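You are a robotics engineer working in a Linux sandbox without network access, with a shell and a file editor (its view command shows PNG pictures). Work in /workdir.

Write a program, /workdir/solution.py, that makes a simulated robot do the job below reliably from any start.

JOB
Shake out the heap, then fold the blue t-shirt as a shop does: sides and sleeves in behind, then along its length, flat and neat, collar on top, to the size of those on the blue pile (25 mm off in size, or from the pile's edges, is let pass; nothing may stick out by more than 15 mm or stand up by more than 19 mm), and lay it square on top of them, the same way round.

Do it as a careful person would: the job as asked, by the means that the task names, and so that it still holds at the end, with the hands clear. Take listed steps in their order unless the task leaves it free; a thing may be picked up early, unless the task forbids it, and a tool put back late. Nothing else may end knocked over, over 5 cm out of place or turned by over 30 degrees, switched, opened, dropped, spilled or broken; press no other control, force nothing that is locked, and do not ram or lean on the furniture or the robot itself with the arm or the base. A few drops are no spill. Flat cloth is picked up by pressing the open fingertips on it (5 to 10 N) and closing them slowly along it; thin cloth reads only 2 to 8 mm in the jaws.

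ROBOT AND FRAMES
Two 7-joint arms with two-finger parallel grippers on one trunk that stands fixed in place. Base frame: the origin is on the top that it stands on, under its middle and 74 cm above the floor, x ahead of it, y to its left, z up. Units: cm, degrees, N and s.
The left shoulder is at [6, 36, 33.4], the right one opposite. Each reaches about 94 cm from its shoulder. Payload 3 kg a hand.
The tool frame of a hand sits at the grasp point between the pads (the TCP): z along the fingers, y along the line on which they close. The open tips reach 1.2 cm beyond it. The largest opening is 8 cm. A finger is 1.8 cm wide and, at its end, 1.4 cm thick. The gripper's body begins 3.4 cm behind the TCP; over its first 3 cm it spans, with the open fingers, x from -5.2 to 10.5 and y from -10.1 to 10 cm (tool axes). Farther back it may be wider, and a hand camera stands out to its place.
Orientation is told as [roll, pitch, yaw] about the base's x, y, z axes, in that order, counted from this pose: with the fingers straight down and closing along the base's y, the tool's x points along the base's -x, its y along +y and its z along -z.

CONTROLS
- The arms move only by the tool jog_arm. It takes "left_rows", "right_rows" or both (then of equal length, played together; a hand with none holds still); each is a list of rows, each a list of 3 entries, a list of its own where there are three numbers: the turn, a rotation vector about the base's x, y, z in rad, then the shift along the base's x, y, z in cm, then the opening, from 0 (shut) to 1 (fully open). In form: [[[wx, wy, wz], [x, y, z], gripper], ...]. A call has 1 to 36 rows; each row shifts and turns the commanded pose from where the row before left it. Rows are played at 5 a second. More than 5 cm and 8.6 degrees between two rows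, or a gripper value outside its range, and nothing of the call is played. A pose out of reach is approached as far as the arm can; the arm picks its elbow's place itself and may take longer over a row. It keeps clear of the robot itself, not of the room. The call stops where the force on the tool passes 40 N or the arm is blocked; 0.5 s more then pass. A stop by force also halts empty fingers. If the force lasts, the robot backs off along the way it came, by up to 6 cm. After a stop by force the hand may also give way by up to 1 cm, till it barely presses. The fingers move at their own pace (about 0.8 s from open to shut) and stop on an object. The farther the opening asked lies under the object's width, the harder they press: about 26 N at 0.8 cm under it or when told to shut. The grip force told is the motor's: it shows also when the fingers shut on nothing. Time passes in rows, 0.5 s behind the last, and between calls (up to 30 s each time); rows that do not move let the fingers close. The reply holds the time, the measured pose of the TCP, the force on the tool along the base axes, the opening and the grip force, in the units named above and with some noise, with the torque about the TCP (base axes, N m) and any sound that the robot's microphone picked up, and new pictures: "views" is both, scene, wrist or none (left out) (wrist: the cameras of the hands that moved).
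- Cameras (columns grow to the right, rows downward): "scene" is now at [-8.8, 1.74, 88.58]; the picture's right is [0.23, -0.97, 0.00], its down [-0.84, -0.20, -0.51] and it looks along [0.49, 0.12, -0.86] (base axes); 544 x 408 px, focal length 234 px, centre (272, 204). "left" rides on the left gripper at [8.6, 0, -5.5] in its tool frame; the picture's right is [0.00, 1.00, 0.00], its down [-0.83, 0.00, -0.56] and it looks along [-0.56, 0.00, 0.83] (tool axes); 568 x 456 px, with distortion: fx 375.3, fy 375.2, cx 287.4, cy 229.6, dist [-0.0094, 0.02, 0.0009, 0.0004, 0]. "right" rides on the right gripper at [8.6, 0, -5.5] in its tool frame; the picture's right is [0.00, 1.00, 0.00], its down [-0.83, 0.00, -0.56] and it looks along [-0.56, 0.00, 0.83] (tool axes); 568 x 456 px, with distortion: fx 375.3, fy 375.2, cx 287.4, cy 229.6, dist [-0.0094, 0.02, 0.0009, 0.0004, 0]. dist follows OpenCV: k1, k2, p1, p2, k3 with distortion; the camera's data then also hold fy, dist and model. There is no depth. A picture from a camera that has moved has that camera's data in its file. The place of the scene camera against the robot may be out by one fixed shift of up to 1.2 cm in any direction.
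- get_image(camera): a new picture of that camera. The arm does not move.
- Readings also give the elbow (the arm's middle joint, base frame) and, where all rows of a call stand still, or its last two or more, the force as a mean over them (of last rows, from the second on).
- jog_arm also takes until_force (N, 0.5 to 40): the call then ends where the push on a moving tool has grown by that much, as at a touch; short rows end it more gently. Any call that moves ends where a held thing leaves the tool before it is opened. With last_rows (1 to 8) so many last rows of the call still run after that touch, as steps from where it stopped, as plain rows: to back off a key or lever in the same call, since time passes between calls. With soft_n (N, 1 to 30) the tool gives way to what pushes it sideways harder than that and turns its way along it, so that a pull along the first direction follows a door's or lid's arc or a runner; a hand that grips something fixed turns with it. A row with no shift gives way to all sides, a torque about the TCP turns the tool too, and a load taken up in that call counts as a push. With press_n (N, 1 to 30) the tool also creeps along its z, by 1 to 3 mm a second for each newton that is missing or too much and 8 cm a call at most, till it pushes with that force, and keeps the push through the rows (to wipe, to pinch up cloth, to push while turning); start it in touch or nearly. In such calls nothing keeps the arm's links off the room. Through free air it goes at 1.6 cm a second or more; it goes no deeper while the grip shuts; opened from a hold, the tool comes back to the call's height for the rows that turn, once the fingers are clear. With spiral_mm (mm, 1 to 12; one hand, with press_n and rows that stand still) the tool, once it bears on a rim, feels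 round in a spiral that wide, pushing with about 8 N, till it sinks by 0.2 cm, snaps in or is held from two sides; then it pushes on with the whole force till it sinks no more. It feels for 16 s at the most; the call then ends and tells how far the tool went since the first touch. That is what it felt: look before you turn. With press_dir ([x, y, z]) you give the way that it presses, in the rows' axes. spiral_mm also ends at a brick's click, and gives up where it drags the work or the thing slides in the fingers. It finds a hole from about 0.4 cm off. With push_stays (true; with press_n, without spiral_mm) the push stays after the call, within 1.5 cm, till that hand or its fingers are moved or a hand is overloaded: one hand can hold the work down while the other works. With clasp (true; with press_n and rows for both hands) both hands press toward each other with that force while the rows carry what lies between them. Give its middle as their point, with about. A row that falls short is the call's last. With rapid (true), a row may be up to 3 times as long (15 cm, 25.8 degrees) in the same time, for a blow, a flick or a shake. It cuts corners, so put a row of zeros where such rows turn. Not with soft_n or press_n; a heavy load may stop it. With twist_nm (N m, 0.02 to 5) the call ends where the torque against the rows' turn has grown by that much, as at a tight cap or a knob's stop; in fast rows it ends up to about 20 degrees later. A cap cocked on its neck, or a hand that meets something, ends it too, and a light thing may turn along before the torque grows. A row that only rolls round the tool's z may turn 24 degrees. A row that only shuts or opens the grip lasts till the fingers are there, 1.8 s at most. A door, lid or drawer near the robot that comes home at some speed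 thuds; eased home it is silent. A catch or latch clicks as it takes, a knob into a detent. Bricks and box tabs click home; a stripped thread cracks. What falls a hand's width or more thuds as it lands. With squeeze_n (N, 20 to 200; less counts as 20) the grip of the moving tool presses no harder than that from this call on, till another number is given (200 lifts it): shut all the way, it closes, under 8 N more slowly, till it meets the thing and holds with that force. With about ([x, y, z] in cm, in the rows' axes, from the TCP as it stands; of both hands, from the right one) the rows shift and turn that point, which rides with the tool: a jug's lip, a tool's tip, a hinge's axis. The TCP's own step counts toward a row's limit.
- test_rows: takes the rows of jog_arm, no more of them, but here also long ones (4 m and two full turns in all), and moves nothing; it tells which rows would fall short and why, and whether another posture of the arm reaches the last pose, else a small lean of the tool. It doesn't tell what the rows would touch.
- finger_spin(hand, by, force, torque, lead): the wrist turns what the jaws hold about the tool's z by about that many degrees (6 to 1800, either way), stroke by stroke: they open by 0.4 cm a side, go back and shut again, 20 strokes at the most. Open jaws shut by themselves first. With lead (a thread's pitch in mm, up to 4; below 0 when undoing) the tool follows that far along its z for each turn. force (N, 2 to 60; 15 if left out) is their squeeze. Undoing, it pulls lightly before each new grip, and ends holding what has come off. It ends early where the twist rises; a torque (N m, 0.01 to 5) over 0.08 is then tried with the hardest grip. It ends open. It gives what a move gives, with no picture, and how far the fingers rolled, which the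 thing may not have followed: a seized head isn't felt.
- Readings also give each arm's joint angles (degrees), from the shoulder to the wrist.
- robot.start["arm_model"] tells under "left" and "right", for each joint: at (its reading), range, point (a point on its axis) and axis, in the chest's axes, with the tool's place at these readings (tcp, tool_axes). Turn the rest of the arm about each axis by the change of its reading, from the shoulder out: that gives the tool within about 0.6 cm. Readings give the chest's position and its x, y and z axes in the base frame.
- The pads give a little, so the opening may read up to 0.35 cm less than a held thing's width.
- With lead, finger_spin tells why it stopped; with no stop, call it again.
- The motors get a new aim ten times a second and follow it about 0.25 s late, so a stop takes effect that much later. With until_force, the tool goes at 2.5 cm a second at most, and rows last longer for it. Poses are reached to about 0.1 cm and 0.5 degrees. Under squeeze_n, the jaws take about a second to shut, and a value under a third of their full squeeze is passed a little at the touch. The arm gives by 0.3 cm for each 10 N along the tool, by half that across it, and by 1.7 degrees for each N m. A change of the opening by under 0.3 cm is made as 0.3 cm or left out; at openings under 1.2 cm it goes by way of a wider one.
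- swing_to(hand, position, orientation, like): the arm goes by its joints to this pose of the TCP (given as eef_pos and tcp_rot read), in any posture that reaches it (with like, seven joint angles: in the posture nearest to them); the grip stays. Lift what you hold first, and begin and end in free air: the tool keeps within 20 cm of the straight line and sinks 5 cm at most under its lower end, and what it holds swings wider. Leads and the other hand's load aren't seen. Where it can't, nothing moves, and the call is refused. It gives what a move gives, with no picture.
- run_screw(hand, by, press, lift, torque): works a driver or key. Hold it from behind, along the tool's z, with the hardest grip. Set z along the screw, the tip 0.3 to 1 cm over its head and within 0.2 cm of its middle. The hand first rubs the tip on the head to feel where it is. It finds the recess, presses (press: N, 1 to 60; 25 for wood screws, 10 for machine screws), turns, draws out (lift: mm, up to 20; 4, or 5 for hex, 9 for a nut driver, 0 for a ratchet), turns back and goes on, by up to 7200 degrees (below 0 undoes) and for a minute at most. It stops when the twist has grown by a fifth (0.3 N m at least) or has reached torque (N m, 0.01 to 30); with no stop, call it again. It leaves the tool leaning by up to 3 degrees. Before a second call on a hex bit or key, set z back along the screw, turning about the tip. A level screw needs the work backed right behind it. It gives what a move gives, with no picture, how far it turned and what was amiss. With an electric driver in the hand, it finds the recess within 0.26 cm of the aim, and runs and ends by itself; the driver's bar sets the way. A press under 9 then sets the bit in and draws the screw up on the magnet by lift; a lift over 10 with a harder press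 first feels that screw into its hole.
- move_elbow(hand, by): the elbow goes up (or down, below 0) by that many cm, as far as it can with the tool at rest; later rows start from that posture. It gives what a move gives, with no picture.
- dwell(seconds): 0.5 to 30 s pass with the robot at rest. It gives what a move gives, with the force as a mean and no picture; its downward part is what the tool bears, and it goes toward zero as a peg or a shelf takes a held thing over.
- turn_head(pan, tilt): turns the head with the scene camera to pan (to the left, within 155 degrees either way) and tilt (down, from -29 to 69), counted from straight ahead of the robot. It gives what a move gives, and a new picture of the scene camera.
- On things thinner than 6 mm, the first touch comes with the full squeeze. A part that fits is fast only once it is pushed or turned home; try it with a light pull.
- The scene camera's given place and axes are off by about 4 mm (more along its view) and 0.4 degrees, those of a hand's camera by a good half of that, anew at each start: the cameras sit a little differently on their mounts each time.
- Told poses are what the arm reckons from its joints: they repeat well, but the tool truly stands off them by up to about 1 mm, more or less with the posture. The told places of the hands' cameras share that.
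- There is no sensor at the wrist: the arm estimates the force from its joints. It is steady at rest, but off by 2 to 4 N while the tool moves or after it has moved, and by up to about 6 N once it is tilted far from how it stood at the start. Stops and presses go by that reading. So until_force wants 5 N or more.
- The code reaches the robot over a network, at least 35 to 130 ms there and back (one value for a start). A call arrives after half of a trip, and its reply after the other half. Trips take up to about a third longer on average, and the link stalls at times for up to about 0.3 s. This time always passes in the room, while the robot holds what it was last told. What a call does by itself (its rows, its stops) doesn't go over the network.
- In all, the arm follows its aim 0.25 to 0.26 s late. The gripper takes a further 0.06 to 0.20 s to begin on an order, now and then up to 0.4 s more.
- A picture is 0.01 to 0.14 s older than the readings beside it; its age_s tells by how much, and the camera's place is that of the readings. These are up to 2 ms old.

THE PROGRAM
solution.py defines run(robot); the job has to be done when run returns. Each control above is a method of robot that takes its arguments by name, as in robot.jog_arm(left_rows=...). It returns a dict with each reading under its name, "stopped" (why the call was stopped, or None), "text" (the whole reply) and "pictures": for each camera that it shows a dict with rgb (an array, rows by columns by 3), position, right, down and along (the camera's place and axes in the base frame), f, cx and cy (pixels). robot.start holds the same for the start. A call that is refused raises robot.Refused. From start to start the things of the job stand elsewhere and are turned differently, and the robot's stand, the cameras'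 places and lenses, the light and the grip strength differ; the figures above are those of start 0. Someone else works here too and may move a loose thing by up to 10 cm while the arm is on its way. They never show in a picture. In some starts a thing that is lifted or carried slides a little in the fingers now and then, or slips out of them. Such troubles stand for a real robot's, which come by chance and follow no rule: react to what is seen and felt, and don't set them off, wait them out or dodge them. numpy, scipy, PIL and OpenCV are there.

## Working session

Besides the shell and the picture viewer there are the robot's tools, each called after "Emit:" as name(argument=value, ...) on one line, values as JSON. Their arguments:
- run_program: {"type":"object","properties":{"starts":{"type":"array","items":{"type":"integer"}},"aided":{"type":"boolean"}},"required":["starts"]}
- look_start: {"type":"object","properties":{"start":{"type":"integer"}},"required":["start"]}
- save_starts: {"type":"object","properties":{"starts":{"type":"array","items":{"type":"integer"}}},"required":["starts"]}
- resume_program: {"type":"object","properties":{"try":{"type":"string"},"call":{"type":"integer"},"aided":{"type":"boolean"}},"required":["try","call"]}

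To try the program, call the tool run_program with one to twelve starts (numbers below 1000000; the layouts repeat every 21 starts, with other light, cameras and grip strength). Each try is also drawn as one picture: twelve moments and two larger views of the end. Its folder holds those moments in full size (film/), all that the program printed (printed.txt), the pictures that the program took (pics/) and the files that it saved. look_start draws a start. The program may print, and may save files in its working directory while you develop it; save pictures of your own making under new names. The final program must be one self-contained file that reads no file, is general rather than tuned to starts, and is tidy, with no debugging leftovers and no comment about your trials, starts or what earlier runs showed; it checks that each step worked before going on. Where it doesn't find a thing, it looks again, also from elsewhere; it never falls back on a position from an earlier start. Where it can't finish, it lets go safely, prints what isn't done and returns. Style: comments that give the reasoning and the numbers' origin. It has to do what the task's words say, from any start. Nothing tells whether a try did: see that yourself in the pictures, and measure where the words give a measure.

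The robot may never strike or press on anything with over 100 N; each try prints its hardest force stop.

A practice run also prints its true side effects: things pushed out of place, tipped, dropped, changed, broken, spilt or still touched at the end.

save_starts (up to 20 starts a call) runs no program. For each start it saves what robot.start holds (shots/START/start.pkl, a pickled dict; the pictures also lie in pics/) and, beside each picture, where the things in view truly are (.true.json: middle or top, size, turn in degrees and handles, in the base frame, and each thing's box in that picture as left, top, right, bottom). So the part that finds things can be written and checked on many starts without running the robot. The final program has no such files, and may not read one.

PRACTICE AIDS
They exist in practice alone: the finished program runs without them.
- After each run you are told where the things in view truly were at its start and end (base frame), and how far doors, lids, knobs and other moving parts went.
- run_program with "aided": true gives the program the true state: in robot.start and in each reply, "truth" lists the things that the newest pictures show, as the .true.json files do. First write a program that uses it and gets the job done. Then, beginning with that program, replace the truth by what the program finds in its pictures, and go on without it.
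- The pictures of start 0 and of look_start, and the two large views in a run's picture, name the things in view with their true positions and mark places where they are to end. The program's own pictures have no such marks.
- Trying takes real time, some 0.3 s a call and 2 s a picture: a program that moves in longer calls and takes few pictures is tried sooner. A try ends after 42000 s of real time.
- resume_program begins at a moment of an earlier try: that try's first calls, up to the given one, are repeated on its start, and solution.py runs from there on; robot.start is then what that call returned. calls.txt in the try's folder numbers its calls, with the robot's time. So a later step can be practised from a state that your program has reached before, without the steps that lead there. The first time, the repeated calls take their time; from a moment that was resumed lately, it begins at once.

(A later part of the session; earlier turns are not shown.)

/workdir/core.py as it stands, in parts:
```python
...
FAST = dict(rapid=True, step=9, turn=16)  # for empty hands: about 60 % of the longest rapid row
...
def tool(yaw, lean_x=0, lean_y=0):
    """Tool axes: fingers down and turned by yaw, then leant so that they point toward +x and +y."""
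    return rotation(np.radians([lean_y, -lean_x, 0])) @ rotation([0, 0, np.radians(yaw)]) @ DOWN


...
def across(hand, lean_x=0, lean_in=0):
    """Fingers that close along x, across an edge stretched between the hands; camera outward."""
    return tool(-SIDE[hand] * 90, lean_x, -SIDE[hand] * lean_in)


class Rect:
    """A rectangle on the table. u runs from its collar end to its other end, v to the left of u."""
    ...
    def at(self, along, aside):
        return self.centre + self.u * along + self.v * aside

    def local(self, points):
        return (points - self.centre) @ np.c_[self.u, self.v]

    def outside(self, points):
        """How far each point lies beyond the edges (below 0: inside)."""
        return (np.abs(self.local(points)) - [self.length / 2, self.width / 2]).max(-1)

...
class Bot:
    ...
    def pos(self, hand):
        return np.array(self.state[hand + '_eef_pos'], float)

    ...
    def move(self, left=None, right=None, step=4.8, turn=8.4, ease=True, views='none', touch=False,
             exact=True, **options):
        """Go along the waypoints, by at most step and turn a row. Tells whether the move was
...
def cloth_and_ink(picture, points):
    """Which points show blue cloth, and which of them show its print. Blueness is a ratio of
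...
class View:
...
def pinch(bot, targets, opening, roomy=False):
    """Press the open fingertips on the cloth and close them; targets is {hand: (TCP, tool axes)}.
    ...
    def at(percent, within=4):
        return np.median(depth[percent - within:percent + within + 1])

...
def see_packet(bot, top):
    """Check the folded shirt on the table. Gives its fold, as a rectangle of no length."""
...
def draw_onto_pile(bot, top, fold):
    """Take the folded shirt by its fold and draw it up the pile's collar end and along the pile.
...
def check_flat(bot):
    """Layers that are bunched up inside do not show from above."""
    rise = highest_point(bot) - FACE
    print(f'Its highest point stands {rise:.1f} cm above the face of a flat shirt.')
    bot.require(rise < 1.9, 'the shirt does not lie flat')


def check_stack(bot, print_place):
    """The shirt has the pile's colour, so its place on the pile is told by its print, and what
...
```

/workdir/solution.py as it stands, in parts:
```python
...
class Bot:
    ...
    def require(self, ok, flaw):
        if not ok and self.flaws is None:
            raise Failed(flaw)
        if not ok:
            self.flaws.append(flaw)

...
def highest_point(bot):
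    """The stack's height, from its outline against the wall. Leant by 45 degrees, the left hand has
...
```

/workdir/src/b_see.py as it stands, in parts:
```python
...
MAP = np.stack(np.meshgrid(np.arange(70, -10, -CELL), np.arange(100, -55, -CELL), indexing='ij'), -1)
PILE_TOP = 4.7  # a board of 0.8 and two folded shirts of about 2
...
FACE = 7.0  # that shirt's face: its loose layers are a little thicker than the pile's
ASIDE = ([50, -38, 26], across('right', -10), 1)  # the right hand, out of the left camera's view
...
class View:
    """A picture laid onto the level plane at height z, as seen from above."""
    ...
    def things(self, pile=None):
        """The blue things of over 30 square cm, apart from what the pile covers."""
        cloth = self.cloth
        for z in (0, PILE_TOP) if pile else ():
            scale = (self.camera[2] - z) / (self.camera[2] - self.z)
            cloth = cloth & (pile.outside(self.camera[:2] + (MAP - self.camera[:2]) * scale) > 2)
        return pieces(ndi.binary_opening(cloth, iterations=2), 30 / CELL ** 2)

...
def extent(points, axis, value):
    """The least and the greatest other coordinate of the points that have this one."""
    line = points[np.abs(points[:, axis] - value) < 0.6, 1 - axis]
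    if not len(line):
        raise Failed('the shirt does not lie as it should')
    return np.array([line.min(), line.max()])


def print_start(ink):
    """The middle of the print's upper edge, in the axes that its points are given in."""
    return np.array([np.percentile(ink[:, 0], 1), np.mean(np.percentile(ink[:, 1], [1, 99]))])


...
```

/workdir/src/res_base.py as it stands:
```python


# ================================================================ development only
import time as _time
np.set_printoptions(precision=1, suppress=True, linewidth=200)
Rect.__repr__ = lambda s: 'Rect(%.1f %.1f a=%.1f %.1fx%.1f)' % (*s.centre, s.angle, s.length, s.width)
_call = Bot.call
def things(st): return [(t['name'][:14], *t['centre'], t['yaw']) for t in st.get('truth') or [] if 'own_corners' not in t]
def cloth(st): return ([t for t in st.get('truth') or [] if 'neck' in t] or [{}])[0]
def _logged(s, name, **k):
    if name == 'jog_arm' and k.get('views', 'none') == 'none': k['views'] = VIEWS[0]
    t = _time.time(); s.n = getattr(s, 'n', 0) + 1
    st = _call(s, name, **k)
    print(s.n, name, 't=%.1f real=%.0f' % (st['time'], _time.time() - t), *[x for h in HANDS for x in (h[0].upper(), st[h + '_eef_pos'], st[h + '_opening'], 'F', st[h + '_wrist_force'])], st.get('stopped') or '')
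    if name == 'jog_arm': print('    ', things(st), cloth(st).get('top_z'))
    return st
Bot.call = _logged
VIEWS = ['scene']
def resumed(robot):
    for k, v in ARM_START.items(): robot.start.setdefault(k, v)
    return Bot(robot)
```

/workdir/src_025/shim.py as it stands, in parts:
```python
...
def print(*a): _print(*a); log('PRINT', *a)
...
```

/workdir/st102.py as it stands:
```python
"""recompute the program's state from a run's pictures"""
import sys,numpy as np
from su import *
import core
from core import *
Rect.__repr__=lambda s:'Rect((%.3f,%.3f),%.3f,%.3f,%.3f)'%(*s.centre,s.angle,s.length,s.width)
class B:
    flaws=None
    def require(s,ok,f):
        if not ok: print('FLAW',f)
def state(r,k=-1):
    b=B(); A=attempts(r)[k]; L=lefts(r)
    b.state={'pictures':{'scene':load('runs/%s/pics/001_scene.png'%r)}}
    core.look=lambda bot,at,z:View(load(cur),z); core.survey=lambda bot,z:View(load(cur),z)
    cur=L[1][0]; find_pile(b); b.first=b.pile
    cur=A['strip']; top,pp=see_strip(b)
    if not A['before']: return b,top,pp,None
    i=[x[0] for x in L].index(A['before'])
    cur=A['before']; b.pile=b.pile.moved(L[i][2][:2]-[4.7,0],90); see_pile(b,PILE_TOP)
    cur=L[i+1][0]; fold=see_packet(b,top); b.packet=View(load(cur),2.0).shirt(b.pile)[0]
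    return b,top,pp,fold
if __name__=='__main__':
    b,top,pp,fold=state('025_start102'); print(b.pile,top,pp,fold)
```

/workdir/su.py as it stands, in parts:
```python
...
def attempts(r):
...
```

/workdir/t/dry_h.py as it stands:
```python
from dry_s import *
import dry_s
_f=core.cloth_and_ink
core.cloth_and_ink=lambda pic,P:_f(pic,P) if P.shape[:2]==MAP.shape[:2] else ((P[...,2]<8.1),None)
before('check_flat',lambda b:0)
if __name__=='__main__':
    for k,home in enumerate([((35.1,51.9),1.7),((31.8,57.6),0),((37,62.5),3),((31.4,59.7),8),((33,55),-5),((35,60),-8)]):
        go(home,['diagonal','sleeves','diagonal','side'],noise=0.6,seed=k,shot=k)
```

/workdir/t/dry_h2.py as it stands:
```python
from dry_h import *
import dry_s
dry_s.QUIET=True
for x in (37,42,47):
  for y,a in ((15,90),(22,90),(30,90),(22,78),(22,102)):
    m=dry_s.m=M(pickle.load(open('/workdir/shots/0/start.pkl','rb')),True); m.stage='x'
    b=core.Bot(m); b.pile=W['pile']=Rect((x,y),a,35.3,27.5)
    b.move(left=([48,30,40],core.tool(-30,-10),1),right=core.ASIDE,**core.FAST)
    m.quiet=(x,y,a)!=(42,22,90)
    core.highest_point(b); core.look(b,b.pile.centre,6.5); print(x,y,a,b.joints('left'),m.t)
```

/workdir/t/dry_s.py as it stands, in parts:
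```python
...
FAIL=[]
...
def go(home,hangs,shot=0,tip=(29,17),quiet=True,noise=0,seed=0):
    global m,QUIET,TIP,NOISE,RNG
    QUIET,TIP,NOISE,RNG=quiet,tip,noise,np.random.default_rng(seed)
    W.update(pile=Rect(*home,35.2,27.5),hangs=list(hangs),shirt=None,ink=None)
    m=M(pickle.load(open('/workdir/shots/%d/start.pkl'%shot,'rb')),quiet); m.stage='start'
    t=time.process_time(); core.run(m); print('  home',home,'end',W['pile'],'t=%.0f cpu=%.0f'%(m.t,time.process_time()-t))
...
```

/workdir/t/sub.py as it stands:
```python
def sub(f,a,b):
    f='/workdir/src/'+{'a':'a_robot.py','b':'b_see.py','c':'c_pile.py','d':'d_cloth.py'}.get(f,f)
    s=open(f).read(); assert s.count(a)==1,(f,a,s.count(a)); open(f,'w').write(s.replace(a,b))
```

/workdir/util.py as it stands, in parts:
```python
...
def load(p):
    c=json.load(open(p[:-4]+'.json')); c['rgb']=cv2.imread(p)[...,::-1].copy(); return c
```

```bash
cd /workdir; cat > src/res_102.py <<'E'
def run(robot):
    b = resumed(robot); VIEWS[0] = 'none'
    b.pile = Rect((41.043,22.307),88.333,35.358,27.387); top = Rect((41.241,-24.270),89.171,35.658,25.015)
    b.flaws = []
    fold = see_packet(b, top); print(fold)
    draw_onto_pile(b, top, fold)
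    check_flat(b)
    check_stack(b, np.array([1.206,0.031]))
    for along, aside, up in ((-9, 9, 2), (8, -5, 5)):
        spot = b.pile.at(along, aside); R = across('left')
        b.move(left=([*spot, 22], R, 1), **FAST)
        pinch(b, {'left': ([*spot, PILE_TOP + 1.7], R)}, 0.9)
        b.move(left=[(b.pos('left') + [0, -up, up], None, 0), (None, None, 0.3), (None, None, 0.3), ([*spot, 22], R, 0.3)])
        b.move(left=([48, 30, 40], tool(-30, -10), 1), right=ASIDE, **FAST)
        check_flat(b)
    print(b.flaws)
E
./mk armstart.py src/res_base.py src/res_102.py; python3 -c "import solution"
```

```text
(no output)
```

Emit:
resume_program(try="025_start102", call=84, aided=true)

```text
start 102: the program ran to its end; ended at 340 s after 34 calls; force stops 0; side effects: shirt board was pushed out of place; picture: runs/028_start102/film.png
truly, at the start (base frame, cm): blue t-shirt middle [39.2, 9.2, 4.4], its own corners (two of the hem, then the upper outer ends) [[40.1, -0.2, 0.4], [37.4, 10.2, 0.2], [51.8, 1.1, 1.2], [33.3, 2.3, 0.1]], the middle of its top edge [42.4, 20.1, 0.5], 12% lying open
truly, at the end (base frame, cm): blue t-shirt middle [40.2, 23.5, 6.0], its own corners (two of the hem, then the upper outer ends) [[42.8, 9.7, 5.5], [37.0, 9.8, 5.7], [45.5, 17.1, 5.6], [33.2, 18.5, 6.4]], the middle of its top edge [39.0, 6.5, 4.9], 26% lying open; folded blue t-shirt middle [40.8, 22.1, 3.7], turned 178.0 degrees; folded blue t-shirt middle [40.9, 21.6, 1.7], turned 175.0 degrees; shirt board middle [40.8, 23.2, 0.4], turned 170.0 degrees
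.08] 7.99 F [-0.6, -0.1, -0.3] R [50.0, -38.01, 25.96] 7.99 F [-0.9, -1.1, 0.2] 
     [('folded blue t-', 40.8, 22.1, 3.7, 178.0), ('folded blue t-', 40.9, 21.6, 1.7, 175.0), ('shirt board', 40.8, 23.2, 0.4, 170.0)] 8.9
Its highest point stands 1.6 cm above the face of a flat shirt.
27 jog_arm t=319.1 real=4 L [46.29, 30.3, 21.9] 7.99 F [-1.3, -0.2, -0.3] R [49.99, -38.03, 25.94] 7.99 F [-0.5, -1.5, -0.2] 
     [('folded blue t-', 40.8, 22.1, 3.7, 178.0), ('folded blue t-', 40.9, 21.6, 1.7, 175.0), ('shirt board', 40.8, 23.2, 0.4, 170.0)] 8.9
28 jog_arm t=320.4 real=4 L [46.23, 30.11, 13.47] 7.17 F [0.3, -0.1, 1.0] R [49.98, -37.99, 25.94] 7.99 F [-0.9, -1.2, -0.2] 
     [('folded blue t-', 40.8, 22.1, 3.7, 178.0), ('folded blue t-', 40.9, 21.6, 1.7, 175.0), ('shirt board', 40.8, 23.2, 0.4, 170.0)] 8.9
29 jog_arm t=329.9 real=327 L [46.47, 30.16, 6.72] 0.65 F [-1.5, 0.2, 11.1] R [49.97, -38.0, 25.95] 7.99 F [-0.9, -0.8, 0.0] 
     [('folded blue t-', 40.9, 21.6, 1.7, 175.0), ('folded blue t-', 40.8, 22.1, 3.7, 178.0), ('shirt board', 40.8, 23.2, 0.4, 170.0)] 9.2
30 jog_arm t=332.1 real=56 L [46.1, 30.17, 21.66] 2.38 F [-1.3, -1.4, -1.0] R [49.97, -37.98, 25.94] 7.99 F [-1.4, -0.7, -0.2] 
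     [('folded blue t-', 40.8, 22.1, 3.7, 178.0), ('folded blue t-', 40.9, 21.6, 1.7, 175.0), ('shirt board', 40.8, 23.2, 0.4, 170.0)] 9.5
31 jog_arm t=333.7 real=4 L [47.98, 30.09, 39.97] 7.99 F [-0.5, 0.3, -1.0] R [50.08, -37.97, 26.06] 7.99 F [-1.3, -0.7, -0.6] 
     [('folded blue t-', 40.8, 22.1, 3.7, 178.0), ('folded blue t-', 40.9, 21.6, 1.7, 175.0), ('shirt board', 40.8, 23.2, 0.4, 170.0)] 9.5
32 jog_arm t=335.9 real=4 L [44.11, 55.77, 27.94] 7.99 F [-1.0, 0.9, 0.4] R [50.05, -38.07, 26.02] 7.99 F [0.1, -1.0, -0.6] 
     [('folded blue t-', 40.8, 22.1, 3.7, 178.0), ('folded blue t-', 40.9, 21.6, 1.7, 175.0), ('shirt board', 40.8, 23.2, 0.4, 170.0)] 9.5
33 jog_arm t=338.3 real=6 L [43.89, 56.03, 10.86] 7.99 F [1.6, 1.1, 0.7] R [50.06, -38.06, 26.02] 7.99 F [-0.2, -1.0, -0.6] 
     [('folded blue t-', 40.9, 21.6, 1.7, 175.0), ('shirt board', 40.8, 23.2, 0.4, 170.0), ('folded blue t-', 40.8, 22.1, 3.7, 178.0)] 9.5
34 jog_arm t=339.6 real=3 L [44.07, 55.91, 28.0] 7.99 F [0.0, 1.0, -1.1] R [50.05, -38.05, 26.02] 7.99 F [-0.7, -1.2, -0.6] 
     [('folded blue t-', 40.8, 22.1, 3.7, 178.0), ('folded blue t-', 40.9, 21.6, 1.7, 175.0), ('shirt board', 40.8, 23.2, 0.4, 170.0)] 9.5
Its highest point stands 2.9 cm above the face of a flat shirt.
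['the shirt does not lie flat']
```

```bash
cd /workdir; ./mk; grep -B1 "highest\|from its" runs/028_start102/printed.txt | sed 's/.*)\]/top_z/'; grep Rect runs/028_start102/printed.txt; python3 - <<'E'
import glob,json,cv2,numpy as np
ims=[]
for f in sorted(glob.glob('runs/028_start102/pics/*_left.json')):
    c=json.load(open(f))
    if c['position'][2]<12: print(f,c['position']); ims.append(cv2.imread(f[:-5]+'.png')[::-1,::-1])
cv2.imwrite('/tmp/m.png',np.hstack(ims))
E
```

```text
top_z 8.1
Its highest point stands 1.0 cm above the face of a flat shirt.
--
top_z 8.1
The shirt lies 2.0 cm from its place, and up to 0.8 cm over the edges of the pile.
--
top_z 8.9
Its highest point stands 1.6 cm above the face of a flat shirt.
--
top_z 9.5
Its highest point stands 2.9 cm above the face of a flat shirt.
Rect(41.5 -3.2 a=88.6 0.0x26.3)
runs/028_start102/pics/131_left.json [44.25, 65.68, 8.53]
runs/028_start102/pics/142_left.json [44.29, 65.79, 8.57]
runs/028_start102/pics/152_left.json [44.06, 65.82, 8.52]
```

View /tmp/m.png

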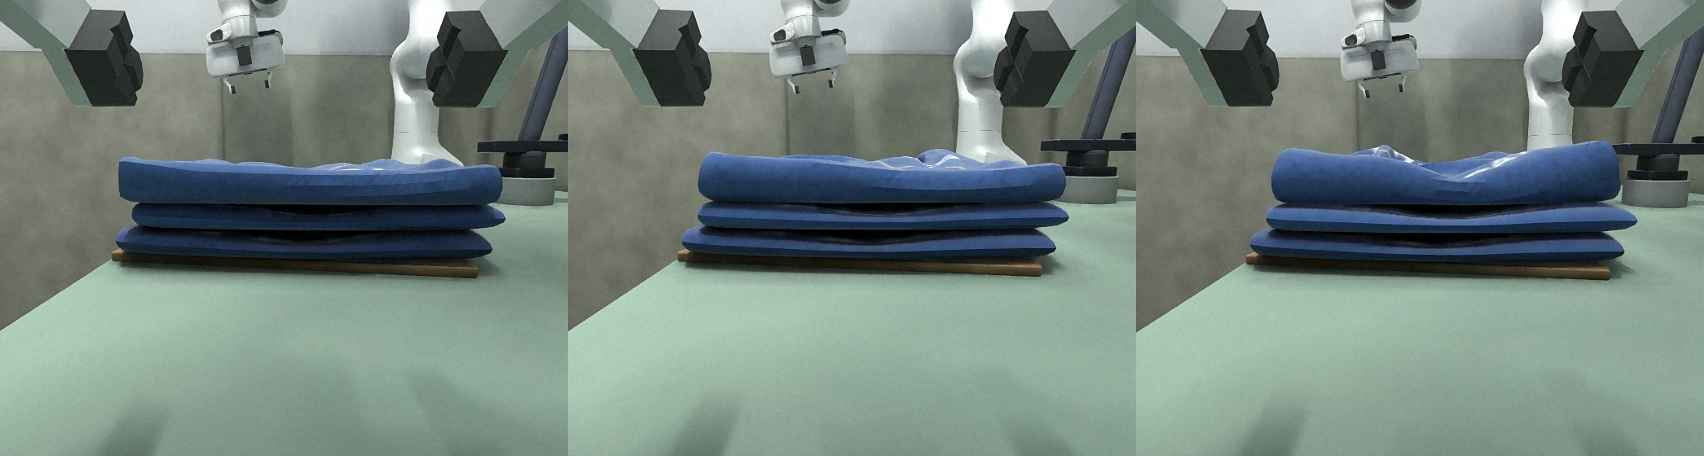

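```bash
cd /workdir; python3 - <<'E'
import numpy as np,cv2
from core import *
from util import load
def bl(p):
    log = np.log(cv2.GaussianBlur(p['rgb'].astype(np.float32), (0, 0), 0.8) + 8)
    b = log[..., 2] - (log[..., 0] + log[..., 1]) / 2
    return b-np.median(b[b < np.percentile(b, 5) + 0.35])
ims=[]
for n in (131,142,152):
    p=load('runs/028_start102/pics/%d_left.png'%n); b=bl(p)[::-1,::-1]
    print('post',np.percentile(b[60:135,520:565],[80,95,99.5]).round(2).tolist(),'plate',np.percentile(b[140:152,490:565],[50,80,95,99.5]).round(2).tolist())
    pile=Rect((41.043,22.307),88.333,35.358,27.387)
    z, aside = np.meshgrid(np.arange(1, 12, 0.1), np.arange(-22, 22, 0.2))
    cloth = cloth_and_ink(p, np.dstack([pile.at(8, aside[..., None]), z]))[0]
    m=cv2.resize(cloth.T[::-1].astype(np.uint8)*255,(568,142),interpolation=0)
    ims.append(np.vstack([cv2.applyColorMap(np.clip(b/0.6*255,0,255).astype(np.uint8),cv2.COLORMAP_TURBO)[:300],np.dstack([m]*3)]))
cv2.imwrite('/tmp/m.png',np.hstack(ims))
E
```

```text
post [0.19, 0.2, 0.21] plate [0.14, 0.16, 0.19, 0.22]
post [0.19, 0.2, 0.21] plate [0.15, 0.16, 0.18, 0.21]
post [0.19, 0.2, 0.21] plate [0.14, 0.16, 0.19, 0.23]
```

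View /tmp/m.png

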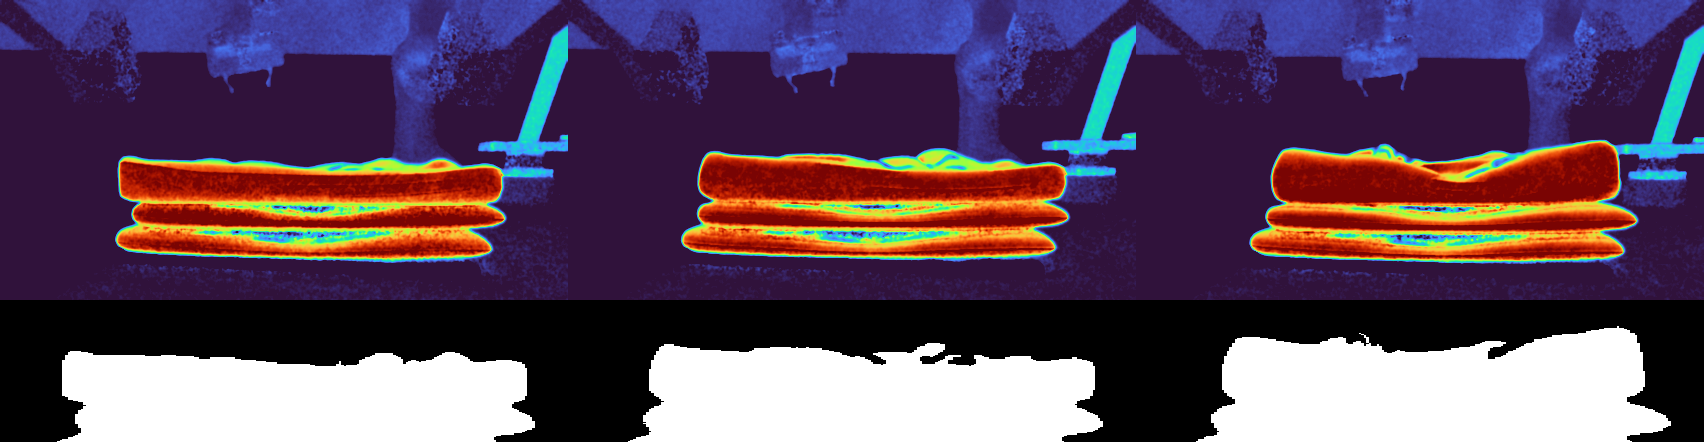

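```bash
cd /workdir; cat > po.py <<'E'
from st102 import *
import io,contextlib,sys
np.set_printoptions(precision=1,suppress=True,linewidth=200,floatmode='fixed',sign=' ')
for s in sys.argv[2:]:
    r='%s_start%s'%(sys.argv[1],s)
    with contextlib.redirect_stdout(io.StringIO()): b,top,pp,fold=state(r)
    pic=load(attempts(r)[-1]['stack']); pile=b.pile
    ink=MAP[View(pic,FACE).ink&(pile.outside(MAP)<0)]; ps=print_start(pile.local(ink))
    def pts(z):
        t=max(View(pic,z).things(),key=lambda t:(pile.outside(MAP[t])<0).sum()); return pile.local(MAP[t])
    q=pts(6.3); e=np.array([extent(q,0,d) for d in (-12,0,14)])
    print(s,'pile print',b.print_place,'strip',pp,'stack',ps,'off',ps-pp,'vs pile',ps-b.print_place,'fold %.1f'%(extent(q,1,0)[1]-pile.length/2),'mid',e.mean(1),'skew %.1f'%(fold.angle-top.angle), 'dx %.1f da %.1f'%(pile.local(fold.centre)[1],pile.angle-top.angle))
E
python3 po.py 025 $(seq 100 111)
```

```text
100 pile print [ 1.8 -0.1] strip [ 1.9  1.1] stack [ 4.2  0.8] off [ 2.3 -0.3] vs pile [ 2.4  0.8] fold 0.7 mid [ 0.7  0.6 -0.2] skew -0.6 dx 6.2 da 6.6
101 pile print [ 1.7 -0.0] strip [ 2.4 -0.8] stack [ 3.9 -1.3] off [ 1.5 -0.5] vs pile [ 2.1 -1.3] fold 0.6 mid [-0.8 -0.5 -0.2] skew 0.5 dx -3.7 da -4.5
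102 pile print [ 1.8 -0.1] strip [ 1.2  0.0] stack [ 3.2  0.1] off [ 2.0  0.0] vs pile [ 1.4  0.2] fold 1.8 mid [ 0.2  0.2 -0.4] skew -0.5 dx -1.2 da -0.8
103 pile print [ 1.8 -0.1] strip [ 2.1  0.7] stack [ 2.8  0.2] off [ 0.6 -0.5] vs pile [ 1.0  0.4] fold 0.2 mid [-0.6 -0.1 -0.3] skew 1.1 dx 0.2 da 0.4
104 pile print [ 1.8 -0.3] strip [ 1.9  0.7] stack [ 3.2  0.6] off [ 1.2 -0.2] vs pile [ 1.3  0.8] fold -0.2 mid [ 0.3  0.2 -0.1] skew -0.7 dx 3.6 da 4.0
105 pile print [ 1.8 -0.1] strip [ 1.9  1.0] stack [ 3.0  0.4] off [ 1.1 -0.6] vs pile [ 1.2  0.5] fold 0.4 mid [-0.7 -0.3 -0.1] skew -1.5 dx -6.4 da -7.9
106 pile print [ 1.9 -0.0] strip [ 1.9  1.3] stack [ 3.7  1.3] off [ 1.7 -0.0] vs pile [ 1.8  1.3] fold 0.6 mid [ 0.1 -0.0 -0.2] skew -0.1 dx -4.8 da -5.3
107 pile print [ 1.8 -0.0] strip [ 1.8 -0.4] stack [ 2.7 -0.2] off [ 0.9  0.3] vs pile [ 0.9 -0.1] fold 0.3 mid [-0.2  0.3  0.1] skew 0.7 dx -0.2 da 0.1
108 pile print [ 2.0 -0.2] strip [ 1.5 -0.1] stack [ 2.2 -0.3] off [ 0.7 -0.2] vs pile [ 0.2 -0.1] fold 0.2 mid [-0.3 -0.1 -0.2] skew -0.0 dx -0.3 da -2.1
109 pile print [ 1.7 -0.2] strip [ 2.0  0.6] stack [ 3.2  1.0] off [ 1.2  0.4] vs pile [ 1.5  1.2] fold -2.7 mid [-0.1  0.2 -0.3] skew -0.3 dx -3.5 da -2.5
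110 pile print [ 1.8 -0.1] strip [ 1.3  0.7] stack [ 1.5 -0.4] off [ 0.2 -1.1] vs pile [-0.3 -0.3] fold 0.7 mid [-0.7 -0.3 -0.2] skew -0.7 dx -2.1 da -3.5
111 pile print [ 1.9 -0.2] strip [ 2.3  0.5] stack [ 2.8 -0.1] off [ 0.6 -0.6] vs pile [ 0.9  0.1] fold -0.4 mid [-1.0 -0.4 -0.1] skew -0.3 dx 0.4 da 2.1
```

```bash
cd /workdir/t; python3 - <<'E'
from sub import sub
sub('d','''    print(f'The sides are folded in to {np.median(widths):.1f} cm.')
''','''    print(f'The sides are folded in to {np.median(widths):.1f} cm.')
    print_place[0] += 0.7  # the collar lies 1 cm lower than the print, and is seen at a slant of 35 degrees
''')
sub('b','pile.at(pile.length / 2 + 16, -2)','pile.at(pile.length / 2 + 16, 0)')
sub('b','''np.arange(-22, 22, 0.2))
    cloth = cloth_and_ink(picture, np.dstack([pile.at(8, aside[..., None]), z]))[0]''','''np.arange(-20, 20, 0.2))
    cloth = cloth_and_ink(picture, np.dstack([pile.at(pile.length / 3, aside[..., None]), z]))[0]''')
sub('d','''    bot.require(abs(skew) < 5.2, 'the fold lies askew')  # 2.5 cm over the pile's width''','''    bot.require(abs(skew) < 5.2, 'the fold lies askew')  # that makes one side 2.5 cm longer than the other''')
E
cd ..; ./mk; diff final_025.py solution.py; awk 'length>120' solution.py; python3 -m pyflakes solution.py 2>&1 | head; cd t; python3 dry_h2.py | grep -v "^[0-9]";  python3 dry_h.py 2>&1 | grep -v "push \[\|Shaken\|sides are\|from its place\|highest"; python3 -c "
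from dry_h import *
import dry_s
dry_s.FAIL.append(1)
go(((35.1,51.9),1.7),['diagonal','sleeves','diagonal','side']*2,noise=0.4)" | grep -v "push \["
```

```text
389a390
> FACE = 7.0  # that shirt's face: its loose layers are a little thicker than the pile's
465a467,485
> def highest_point(bot):
>     """The stack's height, from its outline against the wall. Leant by 45 degrees, the left hand has
>     its fingers above the view and its camera 2.2 cm below the TCP. That is about level with the top
>     of the stack, so it matters little how far off the highest point is."""
>     pile = bot.pile
>     spot, R = pile.at(pile.length / 2 + 16, 0), tool(pile.angle - 180, *-45 * pile.u)
>     above = [*spot, 28], tool(-60, 0, -20), 1
>     bot.move(left=above, exact=False, **FAST)
>     bot.move(left=([*spot, FACE + 3.8], R, 1), views='wrist', exact=False, touch=True)
>     picture = bot.state['pictures']['left']
>     bot.move(left=above, exact=False, **FAST)
>     z, aside = np.meshgrid(np.arange(1, 12, 0.1), np.arange(-20, 20, 0.2))
>     cloth = cloth_and_ink(picture, np.dstack([pile.at(pile.length / 3, aside[..., None]), z]))[0]
>     shirts = pieces(ndi.binary_opening(cloth), 1000)  # a third of what the end of one shirt covers
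>     if not shirts:
>         raise Failed('the pile is not seen from its end')
>     return z[np.any(shirts, axis=0)].max()
> 
> 
1106a1127
>     print_place[0] += 0.7  # the collar lies 1 cm lower than the print, and is seen at a slant of 35 degrees
1166a1188
>     bot.require(abs(skew) < 5.2, 'the fold lies askew')  # that makes one side 2.5 cm longer than the other
1187a1210,1216
> def check_flat(bot):
>     """Layers that are bunched up inside do not show from above."""
>     rise = highest_point(bot) - FACE
>     print(f'Its highest point stands {rise:.1f} cm above the face of a flat shirt.')
>     bot.require(rise < 1.9, 'the shirt does not lie flat')
> 
> 
1193c1222
<     edges, face = (View(bot.state['pictures']['left'], z) for z in (STACK_TOP, PILE_TOP + 2.5))
---
>     edges, face = (View(bot.state['pictures']['left'], z) for z in (STACK_TOP, FACE))
1247a1277
>         check_flat(bot)
python3.13: No module named pyflakes
x    t=2 left [42. 56. 28.] q [  8 -18 -42 141   5  64 -94] min x 1 min y 38 q4 142 
   swing left [ -33  -13   -2  140   17   66 -104]
x    t=5 left [42. 56. 11.] q [ -35   18   -6  133   37   68 -158] min x 9 min y 38 q4 141 
x    t=6 left [42. 56. 28.] q [ -30  -13   -5  140   17   66 -103] min x 6 min y 37 q4 140 
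x    t=8 left [51. 22. 45.] q [-16   7  32  91   6 115  18] min x 5 min y 25 q4 138 
x    t=8 right [ 50. -38.  26.] q [  8  -8 -10 137  -2  61 -91] min x 10 min y -38 q4 137 
The shirt lies folded on the pile.
  home ((35.1, 51.9), 1.7) end Rect(35.8 51.6 a=2.3 35.2x27.5) t=301 cpu=19
The shirt lies folded on the pile.
  home ((31.8, 57.6), 0) end Rect(31.5 58.5 a=1.8 35.0x27.2) t=299 cpu=16
The shirt lies folded on the pile.
  home ((37, 62.5), 3) end Rect(37.0 62.8 a=3.5 35.2x27.5) t=300 cpu=20
The shirt lies folded on the pile.
  home ((31.4, 59.7), 8) end Rect(31.9 59.5 a=7.8 35.2x27.5) t=289 cpu=18
The shirt lies folded on the pile.
  home ((33, 55), -5) end Rect(33.5 55.1 a=-5.2 35.2x27.5) t=302 cpu=25
The shirt lies folded on the pile.
  home ((35, 60), -8) end Rect(34.1 60.1 a=-8.1 35.2x27.5) t=339 cpu=25
Shaken in the hold: diagonal
Shaken in the hold: sleeves
Shaken in the hold: last diagonal
Shaken in the hold: side, front
The sides are folded in to 24.8 cm.
Its highest point stands 1.0 cm above the face of a flat shirt.
clear_pile    t=245 right [ 40. -24.  14.] q [ 17   2  -1 146   8  56 -80] min x -5 min y -41 q4 156 WALL 
Attempt 1 failed: forced
Shaken in the hold: diagonal
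Shaken in the hold: sleeves
Shaken in the hold: last diagonal
Shaken in the hold: side, front
The sides are folded in to 24.8 cm.
Its highest point stands 1.0 cm above the face of a flat shirt.
The shirt lies 0.9 cm from its place, and up to 0.0 cm over the edges of the pile.
The shirt lies 0.8 cm from its place, and up to 0.1 cm over the edges of the pile.
The shirt lies folded on the pile.
  home ((35.1, 51.9), 1.7) end Rect(33.7 51.7 a=2.4 35.2x27.5) t=590 cpu=39
```

```bash
cd /workdir; python3 - <<'E'
import solution as c, numpy as np
from util import load
class B:
    pile=c.Rect((41.043,22.307),88.333,35.358,27.387)
    def move(s,**k): pass
for n,t in ((131,8.1),(142,8.9),(152,9.5)):
    b=B(); b.state={'pictures':{'left':load('runs/028_start102/pics/%d_left.png'%n)}}; print(t,round(c.highest_point(b),1))
E
rm -rf src_029; cp -r src src_029; ./mk; cp solution.py final_029.py; md5sum solution.py; grep -c "truth\|development\|open(" solution.py
```

```text
8.1 8.1
8.9 8.6
9.5 9.7
896cf11bda34687c35921c23f6246fb7  solution.py
0
```

Emit:
run_program(starts=[112,113,114,115,116,117,118,119,120,121,122,123])

```text
start 112: the program ran to its end; ended at 406 s after 134 calls; force stops 0; side effects: none; picture: runs/029_start112/film.png
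truly, at the start (base frame, cm): blue t-shirt middle [43.8, 10.8, 4.4], its own corners (two of the hem, then the upper outer ends) [[42.9, 20.2, 0.4], [45.6, 9.8, 0.2], [31.2, 18.9, 1.2], [49.7, 17.7, 0.1]], the middle of its top edge [40.6, -0.1, 0.5], 12% lying open
truly, at the end (base frame, cm): blue t-shirt middle [35.2, 57.6, 5.7], its own corners (two of the hem, then the upper outer ends) [[22.0, 53.7, 5.5], [21.3, 65.3, 5.6], [29.0, 52.3, 5.6], [26.2, 62.8, 5.8]], the middle of its top edge [16.6, 56.5, 4.9], 30% lying open; folded blue t-shirt middle [34.4, 57.5, 3.7], turned 92.0 degrees; folded blue t-shirt middle [33.1, 57.0, 1.7], turned 91.0 degrees
Shaken in the hold: diagonal
Shaken in the hold: sleeves
Shaken in the hold: last diagonal
Shaken in the hold: side, front
The sides are folded in to 25.3 cm.
Its highest point stands 1.1 cm above the face of a flat shirt.
The shirt lies 0.6 cm from its place, and up to 1.1 cm over the edges of the pile.
The shirt lies 0.5 cm from its place, and up to 1.2 cm over the edges of the pile.
The shirt lies folded on the pile.

start 113: the program ran to its end; ended at 394 s after 146 calls; force stops 1, the hardest at 40 N; side effects: none; picture: runs/029_start113/film.png
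truly, at the start (base frame, cm): blue t-shirt middle [43.8, 10.8, 4.4], its own corners (two of the hem, then the upper outer ends) [[42.9, 20.2, 0.4], [45.6, 9.8, 0.2], [31.2, 18.9, 1.2], [49.7, 17.7, 0.1]], the middle of its top edge [40.6, -0.1, 0.5], 12% lying open
truly, at the end (base frame, cm): blue t-shirt middle [34.3, 59.7, 5.9], its own corners (two of the hem, then the upper outer ends) [[20.7, 54.5, 6.3], [17.7, 61.5, 5.7], [31.4, 50.8, 5.7], [25.7, 63.2, 6.7]], the middle of its top edge [17.7, 57.6, 5.0], 26% lying open; folded blue t-shirt middle [32.5, 59.4, 3.7], turned 103.0 degrees; folded blue t-shirt middle [32.4, 58.5, 1.7], turned 101.0 degrees
Shaken in the hold: diagonal
Shaken in the hold: sleeves
Shaken in the hold: last diagonal
Shaken in the hold: side, front
The sides are folded in to 24.3 cm.
A push went wrong: stopped in row 26 (left hand): the force on the tool passed its limit at 40 N (the readings are from after the stop); the commanded pose is now the measured one
Its highest point stands 1.2 cm above the face of a flat shirt.
The shirt lies 1.1 cm from its place, and up to -0.1 cm over the edges of the pile.
The shirt lies 1.2 cm from its place, and up to -0.0 cm over the edges of the pile.
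The shirt lies folded on the pile.

start 114: the program ran to its end; ended at 350 s after 123 calls; force stops 0; side effects: none; picture: runs/029_start114/film.png
truly, at the start (base frame, cm): blue t-shirt middle [39.2, 9.2, 4.4], its own corners (two of the hem, then the upper outer ends) [[40.1, -0.2, 0.4], [37.4, 10.2, 0.2], [51.8, 1.1, 1.2], [33.3, 2.3, 0.1]], the middle of its top edge [42.4, 20.1, 0.5], 12% lying open
truly, at the end (base frame, cm): blue t-shirt middle [36.2, 62.4, 5.8], its own corners (two of the hem, then the upper outer ends) [[23.9, 56.2, 5.6], [20.9, 64.8, 5.8], [32.4, 55.7, 6.3], [27.5, 66.9, 6.1]], the middle of its top edge [18.5, 61.6, 4.9], 28% lying open; folded blue t-shirt middle [33.6, 62.1, 3.7], turned 99.0 degrees; folded blue t-shirt middle [33.4, 60.8, 1.7], turned 96.0 degrees
Shaken in the hold: sleeves
Shaken in the hold: last diagonal
Shaken in the hold: side, front
The sides are folded in to 24.5 cm.
Its highest point stands 1.2 cm above the face of a flat shirt.
The shirt lies 1.1 cm from its place, and up to 0.9 cm over the edges of the pile.
The shirt lies 1.1 cm from its place, and up to 1.0 cm over the edges of the pile.
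The shirt lies folded on the pile.

start 115: the program ran to its end; ended at 921 s after 312 calls; force stops 0; side effects: none; picture: runs/029_start115/film.png
truly, at the start (base frame, cm): blue t-shirt middle [43.8, 10.8, 4.4], its own corners (two of the hem, then the upper outer ends) [[42.9, 20.2, 0.4], [45.6, 9.8, 0.2], [31.2, 18.9, 1.2], [49.7, 17.7, 0.1]], the middle of its top edge [40.6, -0.1, 0.5], 12% lying open
truly, at the end (base frame, cm): blue t-shirt middle [35.2, 49.7, 6.1], its own corners (two of the hem, then the upper outer ends) [[20.3, 50.6, 5.4], [21.2, 53.7, 5.9], [29.9, 43.4, 6.6], [30.5, 58.6, 7.1]], the middle of its top edge [17.8, 50.3, 4.9], 25% lying open; folded blue t-shirt middle [33.2, 49.8, 3.7], turned 87.0 degrees; folded blue t-shirt middle [32.5, 49.4, 1.7], turned 86.0 degrees
Shaken in the hold: diagonal
Shaken in the hold: sleeves
Shaken in the hold: last diagonal
Shaken in the hold: side, front
The sides are folded in to 25.5 cm.
Its highest point stands 1.3 cm above the face of a flat shirt.
The shirt lies 1.3 cm from its place, and up to 2.6 cm over the edges of the pile.
Attempt 1 failed: the shirt sticks out over the pile
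Shaken in the hold: askew
Shaken in the hold: diagonal
Shaken in the hold: sleeves
Shaken in the hold: last diagonal
Shaken in the hold: side, back
Shaken in the hold: last diagonal
Shaken in the hold: side, front
The sides are folded in to 23.3 cm.
Its highest point stands 1.2 cm above the face of a flat shirt.
The shirt lies 0.7 cm from its place, and up to 0.7 cm over the edges of the pile.
The shirt lies 0.9 cm from its place, and up to 0.6 cm over the edges of the pile.
The shirt lies folded on the pile.

start 116: the program ran to its end; ended at 457 s after 163 calls; force stops 0; side effects: none; picture: runs/029_start116/film.png
truly, at the start (base frame, cm): blue t-shirt middle [43.8, 10.8, 4.4], its own corners (two of the hem, then the upper outer ends) [[42.9, 20.2, 0.4], [45.6, 9.8, 0.2], [31.2, 18.9, 1.2], [49.7, 17.7, 0.1]], the middle of its top edge [40.6, -0.1, 0.5], 12% lying open
truly, at the end (base frame, cm): blue t-shirt middle [35.0, 62.1, 5.9], its own corners (two of the hem, then the upper outer ends) [[21.3, 60.4, 5.5], [20.1, 69.5, 5.6], [32.4, 58.1, 6.2], [26.4, 66.8, 5.8]], the middle of its top edge [17.7, 66.4, 4.9], 28% lying open; folded blue t-shirt middle [33.1, 63.4, 3.7], turned 82.0 degrees; folded blue t-shirt middle [32.7, 63.3, 1.7], turned 79.0 degrees
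Shaken in the hold: diagonal
Shaken in the hold: sleeves
Shaken in the hold: last diagonal
Shaken in the hold: side, front
The sides are folded in to 24.8 cm.
Its highest point stands 1.6 cm above the face of a flat shirt.
The shirt lies 0.5 cm from its place, and up to 2.2 cm over the edges of the pile.
The shirt lies 0.6 cm from its place, and up to 2.2 cm over the edges of the pile.
The shirt lies folded on the pile.

start 117: the program ran to its end; ended at 414 s after 146 calls; force stops 1, the hardest at 49 N; side effects: none; picture: runs/029_start117/film.png
truly, at the start (base frame, cm): blue t-shirt middle [43.8, 10.8, 4.4], its own corners (two of the hem, then the upper outer ends) [[42.9, 20.2, 0.4], [45.6, 9.8, 0.2], [31.2, 18.9, 1.2], [49.7, 17.7, 0.1]], the middle of its top edge [40.6, -0.1, 0.5], 12% lying open
truly, at the end (base frame, cm): blue t-shirt middle [34.2, 62.4, 5.9], its own corners (two of the hem, then the upper outer ends) [[19.9, 60.3, 5.6], [18.4, 66.6, 5.7], [29.6, 55.2, 5.7], [25.0, 66.7, 6.0]], the middle of its top edge [17.3, 61.4, 4.9], 26% lying open; folded blue t-shirt middle [32.1, 62.8, 3.7], turned 95.0 degrees; folded blue t-shirt middle [31.7, 62.0, 1.7], turned 92.0 degrees
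Shaken in the hold: diagonal
Shaken in the hold: sleeves
Shaken in the hold: last diagonal
Shaken in the hold: side, front
The sides are folded in to 24.3 cm.
Its highest point stands 1.1 cm above the face of a flat shirt.
The shirt lies 0.5 cm from its place, and up to 1.6 cm over the edges of the pile.
The shirt lies 0.7 cm from its place, and up to 1.9 cm over the edges of the pile.
The shirt lies folded on the pile.

start 118: the program ran to its end; ended at 797 s after 269 calls; force stops 2, the hardest at 54 N; side effects: none; picture: runs/029_start118/film.png
truly, at the start (base frame, cm): blue t-shirt middle [39.2, 9.2, 4.4], its own corners (two of the hem, then the upper outer ends) [[40.1, -0.2, 0.4], [37.4, 10.2, 0.2], [51.8, 1.1, 1.2], [33.3, 2.3, 0.1]], the middle of its top edge [42.4, 20.1, 0.5], 12% lying open
truly, at the end (base frame, cm): blue t-shirt middle [34.7, 59.6, 5.9], its own corners (two of the hem, then the upper outer ends) [[19.9, 59.2, 5.5], [19.1, 67.5, 5.5], [25.9, 60.7, 5.2], [26.8, 65.2, 6.5]], the middle of its top edge [18.2, 62.2, 5.0], 27% lying open; folded blue t-shirt middle [32.6, 60.0, 3.7], turned 84.0 degrees; folded blue t-shirt middle [32.1, 60.2, 1.7], turned 82.0 degrees
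Shaken in the hold: sleeves
Shaken in the hold: last diagonal
Shaken in the hold: side, front
The sides are folded in to 25.0 cm.
Attempt 1 failed: the fold lies askew
Shaken in the hold: askew
Shaken in the hold: other
Shaken in the hold: other
Shaken in the hold: askew
Shaken in the hold: other
Shaken in the hold: diagonal
Shaken in the hold: sleeves
Shaken in the hold: last diagonal
Shaken in the hold: side, back
Shaken in the hold: last diagonal
Shaken in the hold: side, front
The sides are folded in to 24.5 cm.
Its highest point stands 1.4 cm above the face of a flat shirt.
The shirt lies 1.3 cm from its place, and up to 0.6 cm over the edges of the pile.
The shirt lies 1.2 cm from its place, and up to 0.8 cm over the edges of the pile.
The shirt lies folded on the pile.

start 119: the program ran to its end; ended at 551 s after 180 calls; force stops 0; side effects: none; picture: runs/029_start119/film.png
truly, at the start (base frame, cm): blue t-shirt middle [43.8, 10.8, 4.4], its own corners (two of the hem, then the upper outer ends) [[42.9, 20.2, 0.4], [45.6, 9.8, 0.2], [31.2, 18.9, 1.2], [49.7, 17.7, 0.1]], the middle of its top edge [40.6, -0.1, 0.5], 12% lying open
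truly, at the end (base frame, cm): blue t-shirt middle [37.5, 51.4, 5.9], its own corners (two of the hem, then the upper outer ends) [[22.0, 51.3, 5.4], [21.7, 59.4, 5.8], [31.9, 46.9, 5.6], [31.9, 57.1, 6.5]], the middle of its top edge [21.3, 49.7, 6.0], 26% lying open; folded blue t-shirt middle [35.8, 51.1, 3.7], turned 88.0 degrees; folded blue t-shirt middle [34.8, 50.9, 1.7], turned 87.0 degrees
Shaken in the hold: diagonal
Shaken in the hold: sleeves
Shaken in the hold: last diagonal
Taking hold again: the left hand has no cloth
Shaken in the hold: diagonal
Shaken in the hold: sleeves
Shaken in the hold: last diagonal
Shaken in the hold: side, back
Shaken in the hold: last diagonal
Shaken in the hold: side, front
The sides are folded in to 24.8 cm.
Its highest point stands 1.6 cm above the face of a flat shirt.
The shirt lies 1.8 cm from its place, and up to 1.1 cm over the edges of the pile.
The shirt lies 1.5 cm from its place, and up to 1.2 cm over the edges of the pile.
The shirt lies folded on the pile.

start 120: the program ran to its end; ended at 401 s after 139 calls; force stops 0; side effects: none; picture: runs/029_start120/film.png
truly, at the start (base frame, cm): blue t-shirt middle [43.8, 10.8, 4.4], its own corners (two of the hem, then the upper outer ends) [[42.9, 20.2, 0.4], [45.6, 9.8, 0.2], [31.2, 18.9, 1.2], [49.7, 17.7, 0.1]], the middle of its top edge [40.6, -0.1, 0.5], 12% lying open
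truly, at the end (base frame, cm): blue t-shirt middle [35.4, 58.2, 5.9], its own corners (two of the hem, then the upper outer ends) [[23.1, 55.2, 6.0], [20.7, 61.6, 5.6], [31.6, 50.9, 5.6], [26.9, 61.7, 6.2]], the middle of its top edge [17.1, 57.1, 4.9], 28% lying open; folded blue t-shirt middle [33.3, 57.5, 3.7], turned 101.0 degrees; folded blue t-shirt middle [33.1, 56.4, 1.7], turned 98.0 degrees
Shaken in the hold: diagonal
Shaken in the hold: sleeves
Shaken in the hold: last diagonal
Shaken in the hold: side, front
The sides are folded in to 24.5 cm.
Its highest point stands 0.9 cm above the face of a flat shirt.
The shirt lies 0.2 cm from its place, and up to 1.1 cm over the edges of the pile.
The shirt lies 0.1 cm from its place, and up to 1.1 cm over the edges of the pile.
The shirt lies folded on the pile.

start 121: the program ran to its end; ended at 385 s after 132 calls; force stops 0; side effects: none; picture: runs/029_start121/film.png
truly, at the start (base frame, cm): blue t-shirt middle [43.8, 10.8, 4.4], its own corners (two of the hem, then the upper outer ends) [[42.9, 20.2, 0.4], [45.6, 9.8, 0.2], [31.2, 18.9, 1.2], [49.7, 17.7, 0.1]], the middle of its top edge [40.6, -0.1, 0.5], 12% lying open
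truly, at the end (base frame, cm): blue t-shirt middle [36.3, 62.5, 5.9], its own corners (two of the hem, then the upper outer ends) [[23.4, 57.4, 5.4], [21.6, 67.3, 5.8], [29.9, 60.8, 6.3], [28.0, 65.3, 5.9]], the middle of its top edge [18.8, 63.2, 4.9], 28% lying open; folded blue t-shirt middle [34.3, 62.6, 3.7], turned 94.0 degrees; folded blue t-shirt middle [33.9, 61.9, 1.7], turned 92.0 degrees
Shaken in the hold: diagonal
Shaken in the hold: sleeves
Shaken in the hold: last diagonal
Shaken in the hold: side, front
The sides are folded in to 25.3 cm.
Its highest point stands 1.1 cm above the face of a flat shirt.
The shirt lies 0.4 cm from its place, and up to 0.9 cm over the edges of the pile.
The shirt lies 0.4 cm from its place, and up to 1.3 cm over the edges of the pile.
The shirt lies folded on the pile.

start 122: the program ran to its end; ended at 413 s after 145 calls; force stops 0; side effects: none; picture: runs/029_start122/film.png
truly, at the start (base frame, cm): blue t-shirt middle [43.8, 10.8, 4.4], its own corners (two of the hem, then the upper outer ends) [[42.9, 20.2, 0.4], [45.6, 9.8, 0.2], [31.2, 18.9, 1.2], [49.7, 17.7, 0.1]], the middle of its top edge [40.6, -0.1, 0.5], 12% lying open
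truly, at the end (base frame, cm): blue t-shirt middle [35.2, 58.3, 5.9], its own corners (two of the hem, then the upper outer ends) [[20.4, 57.8, 5.5], [19.9, 62.4, 5.5], [30.1, 48.7, 5.7], [28.7, 64.7, 6.1]], the middle of its top edge [17.9, 59.6, 4.9], 26% lying open; folded blue t-shirt middle [32.7, 59.6, 3.7], turned 86.0 degrees; folded blue t-shirt middle [32.2, 59.8, 1.7], turned 83.0 degrees
Shaken in the hold: diagonal
Shaken in the hold: sleeves
Shaken in the hold: last diagonal
Shaken in the hold: side, front
The sides are folded in to 23.6 cm.
Its highest point stands 1.2 cm above the face of a flat shirt.
The shirt lies 1.1 cm from its place, and up to 1.3 cm over the edges of the pile.
The shirt lies 1.3 cm from its place, and up to 1.2 cm over the edges of the pile.
The shirt lies folded on the pile.

start 123: the program ran to its end; ended at 404 s after 149 calls; force stops 0; side effects: none; picture: runs/029_start123/film.png
truly, at the start (base frame, cm): blue t-shirt middle [39.2, 9.2, 4.4], its own corners (two of the hem, then the upper outer ends) [[40.1, -0.2, 0.4], [37.4, 10.2, 0.2], [51.8, 1.1, 1.2], [33.3, 2.3, 0.1]], the middle of its top edge [42.4, 20.1, 0.5], 12% lying open
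truly, at the end (base frame, cm): blue t-shirt middle [36.7, 51.5, 5.9], its own corners (two of the hem, then the upper outer ends) [[23.2, 51.2, 5.4], [21.5, 58.0, 5.4], [29.6, 44.4, 5.7], [28.7, 57.1, 6.0]], the middle of its top edge [19.0, 52.0, 4.9], 28% lying open; folded blue t-shirt middle [34.5, 52.6, 3.7], turned 88.0 degrees; folded blue t-shirt middle [34.0, 52.6, 1.7], turned 85.0 degrees
Shaken in the hold: sleeves
Shaken in the hold: last diagonal
Shaken in the hold: side, front
The sides are folded in to 24.5 cm.
Its highest point stands 1.3 cm above the face of a flat shirt.
The shirt lies 0.6 cm from its place, and up to 1.6 cm over the edges of the pile.
The shirt lies 0.8 cm from its place, and up to 1.8 cm over the edges of the pile.
The shirt lies folded on the pile.
```

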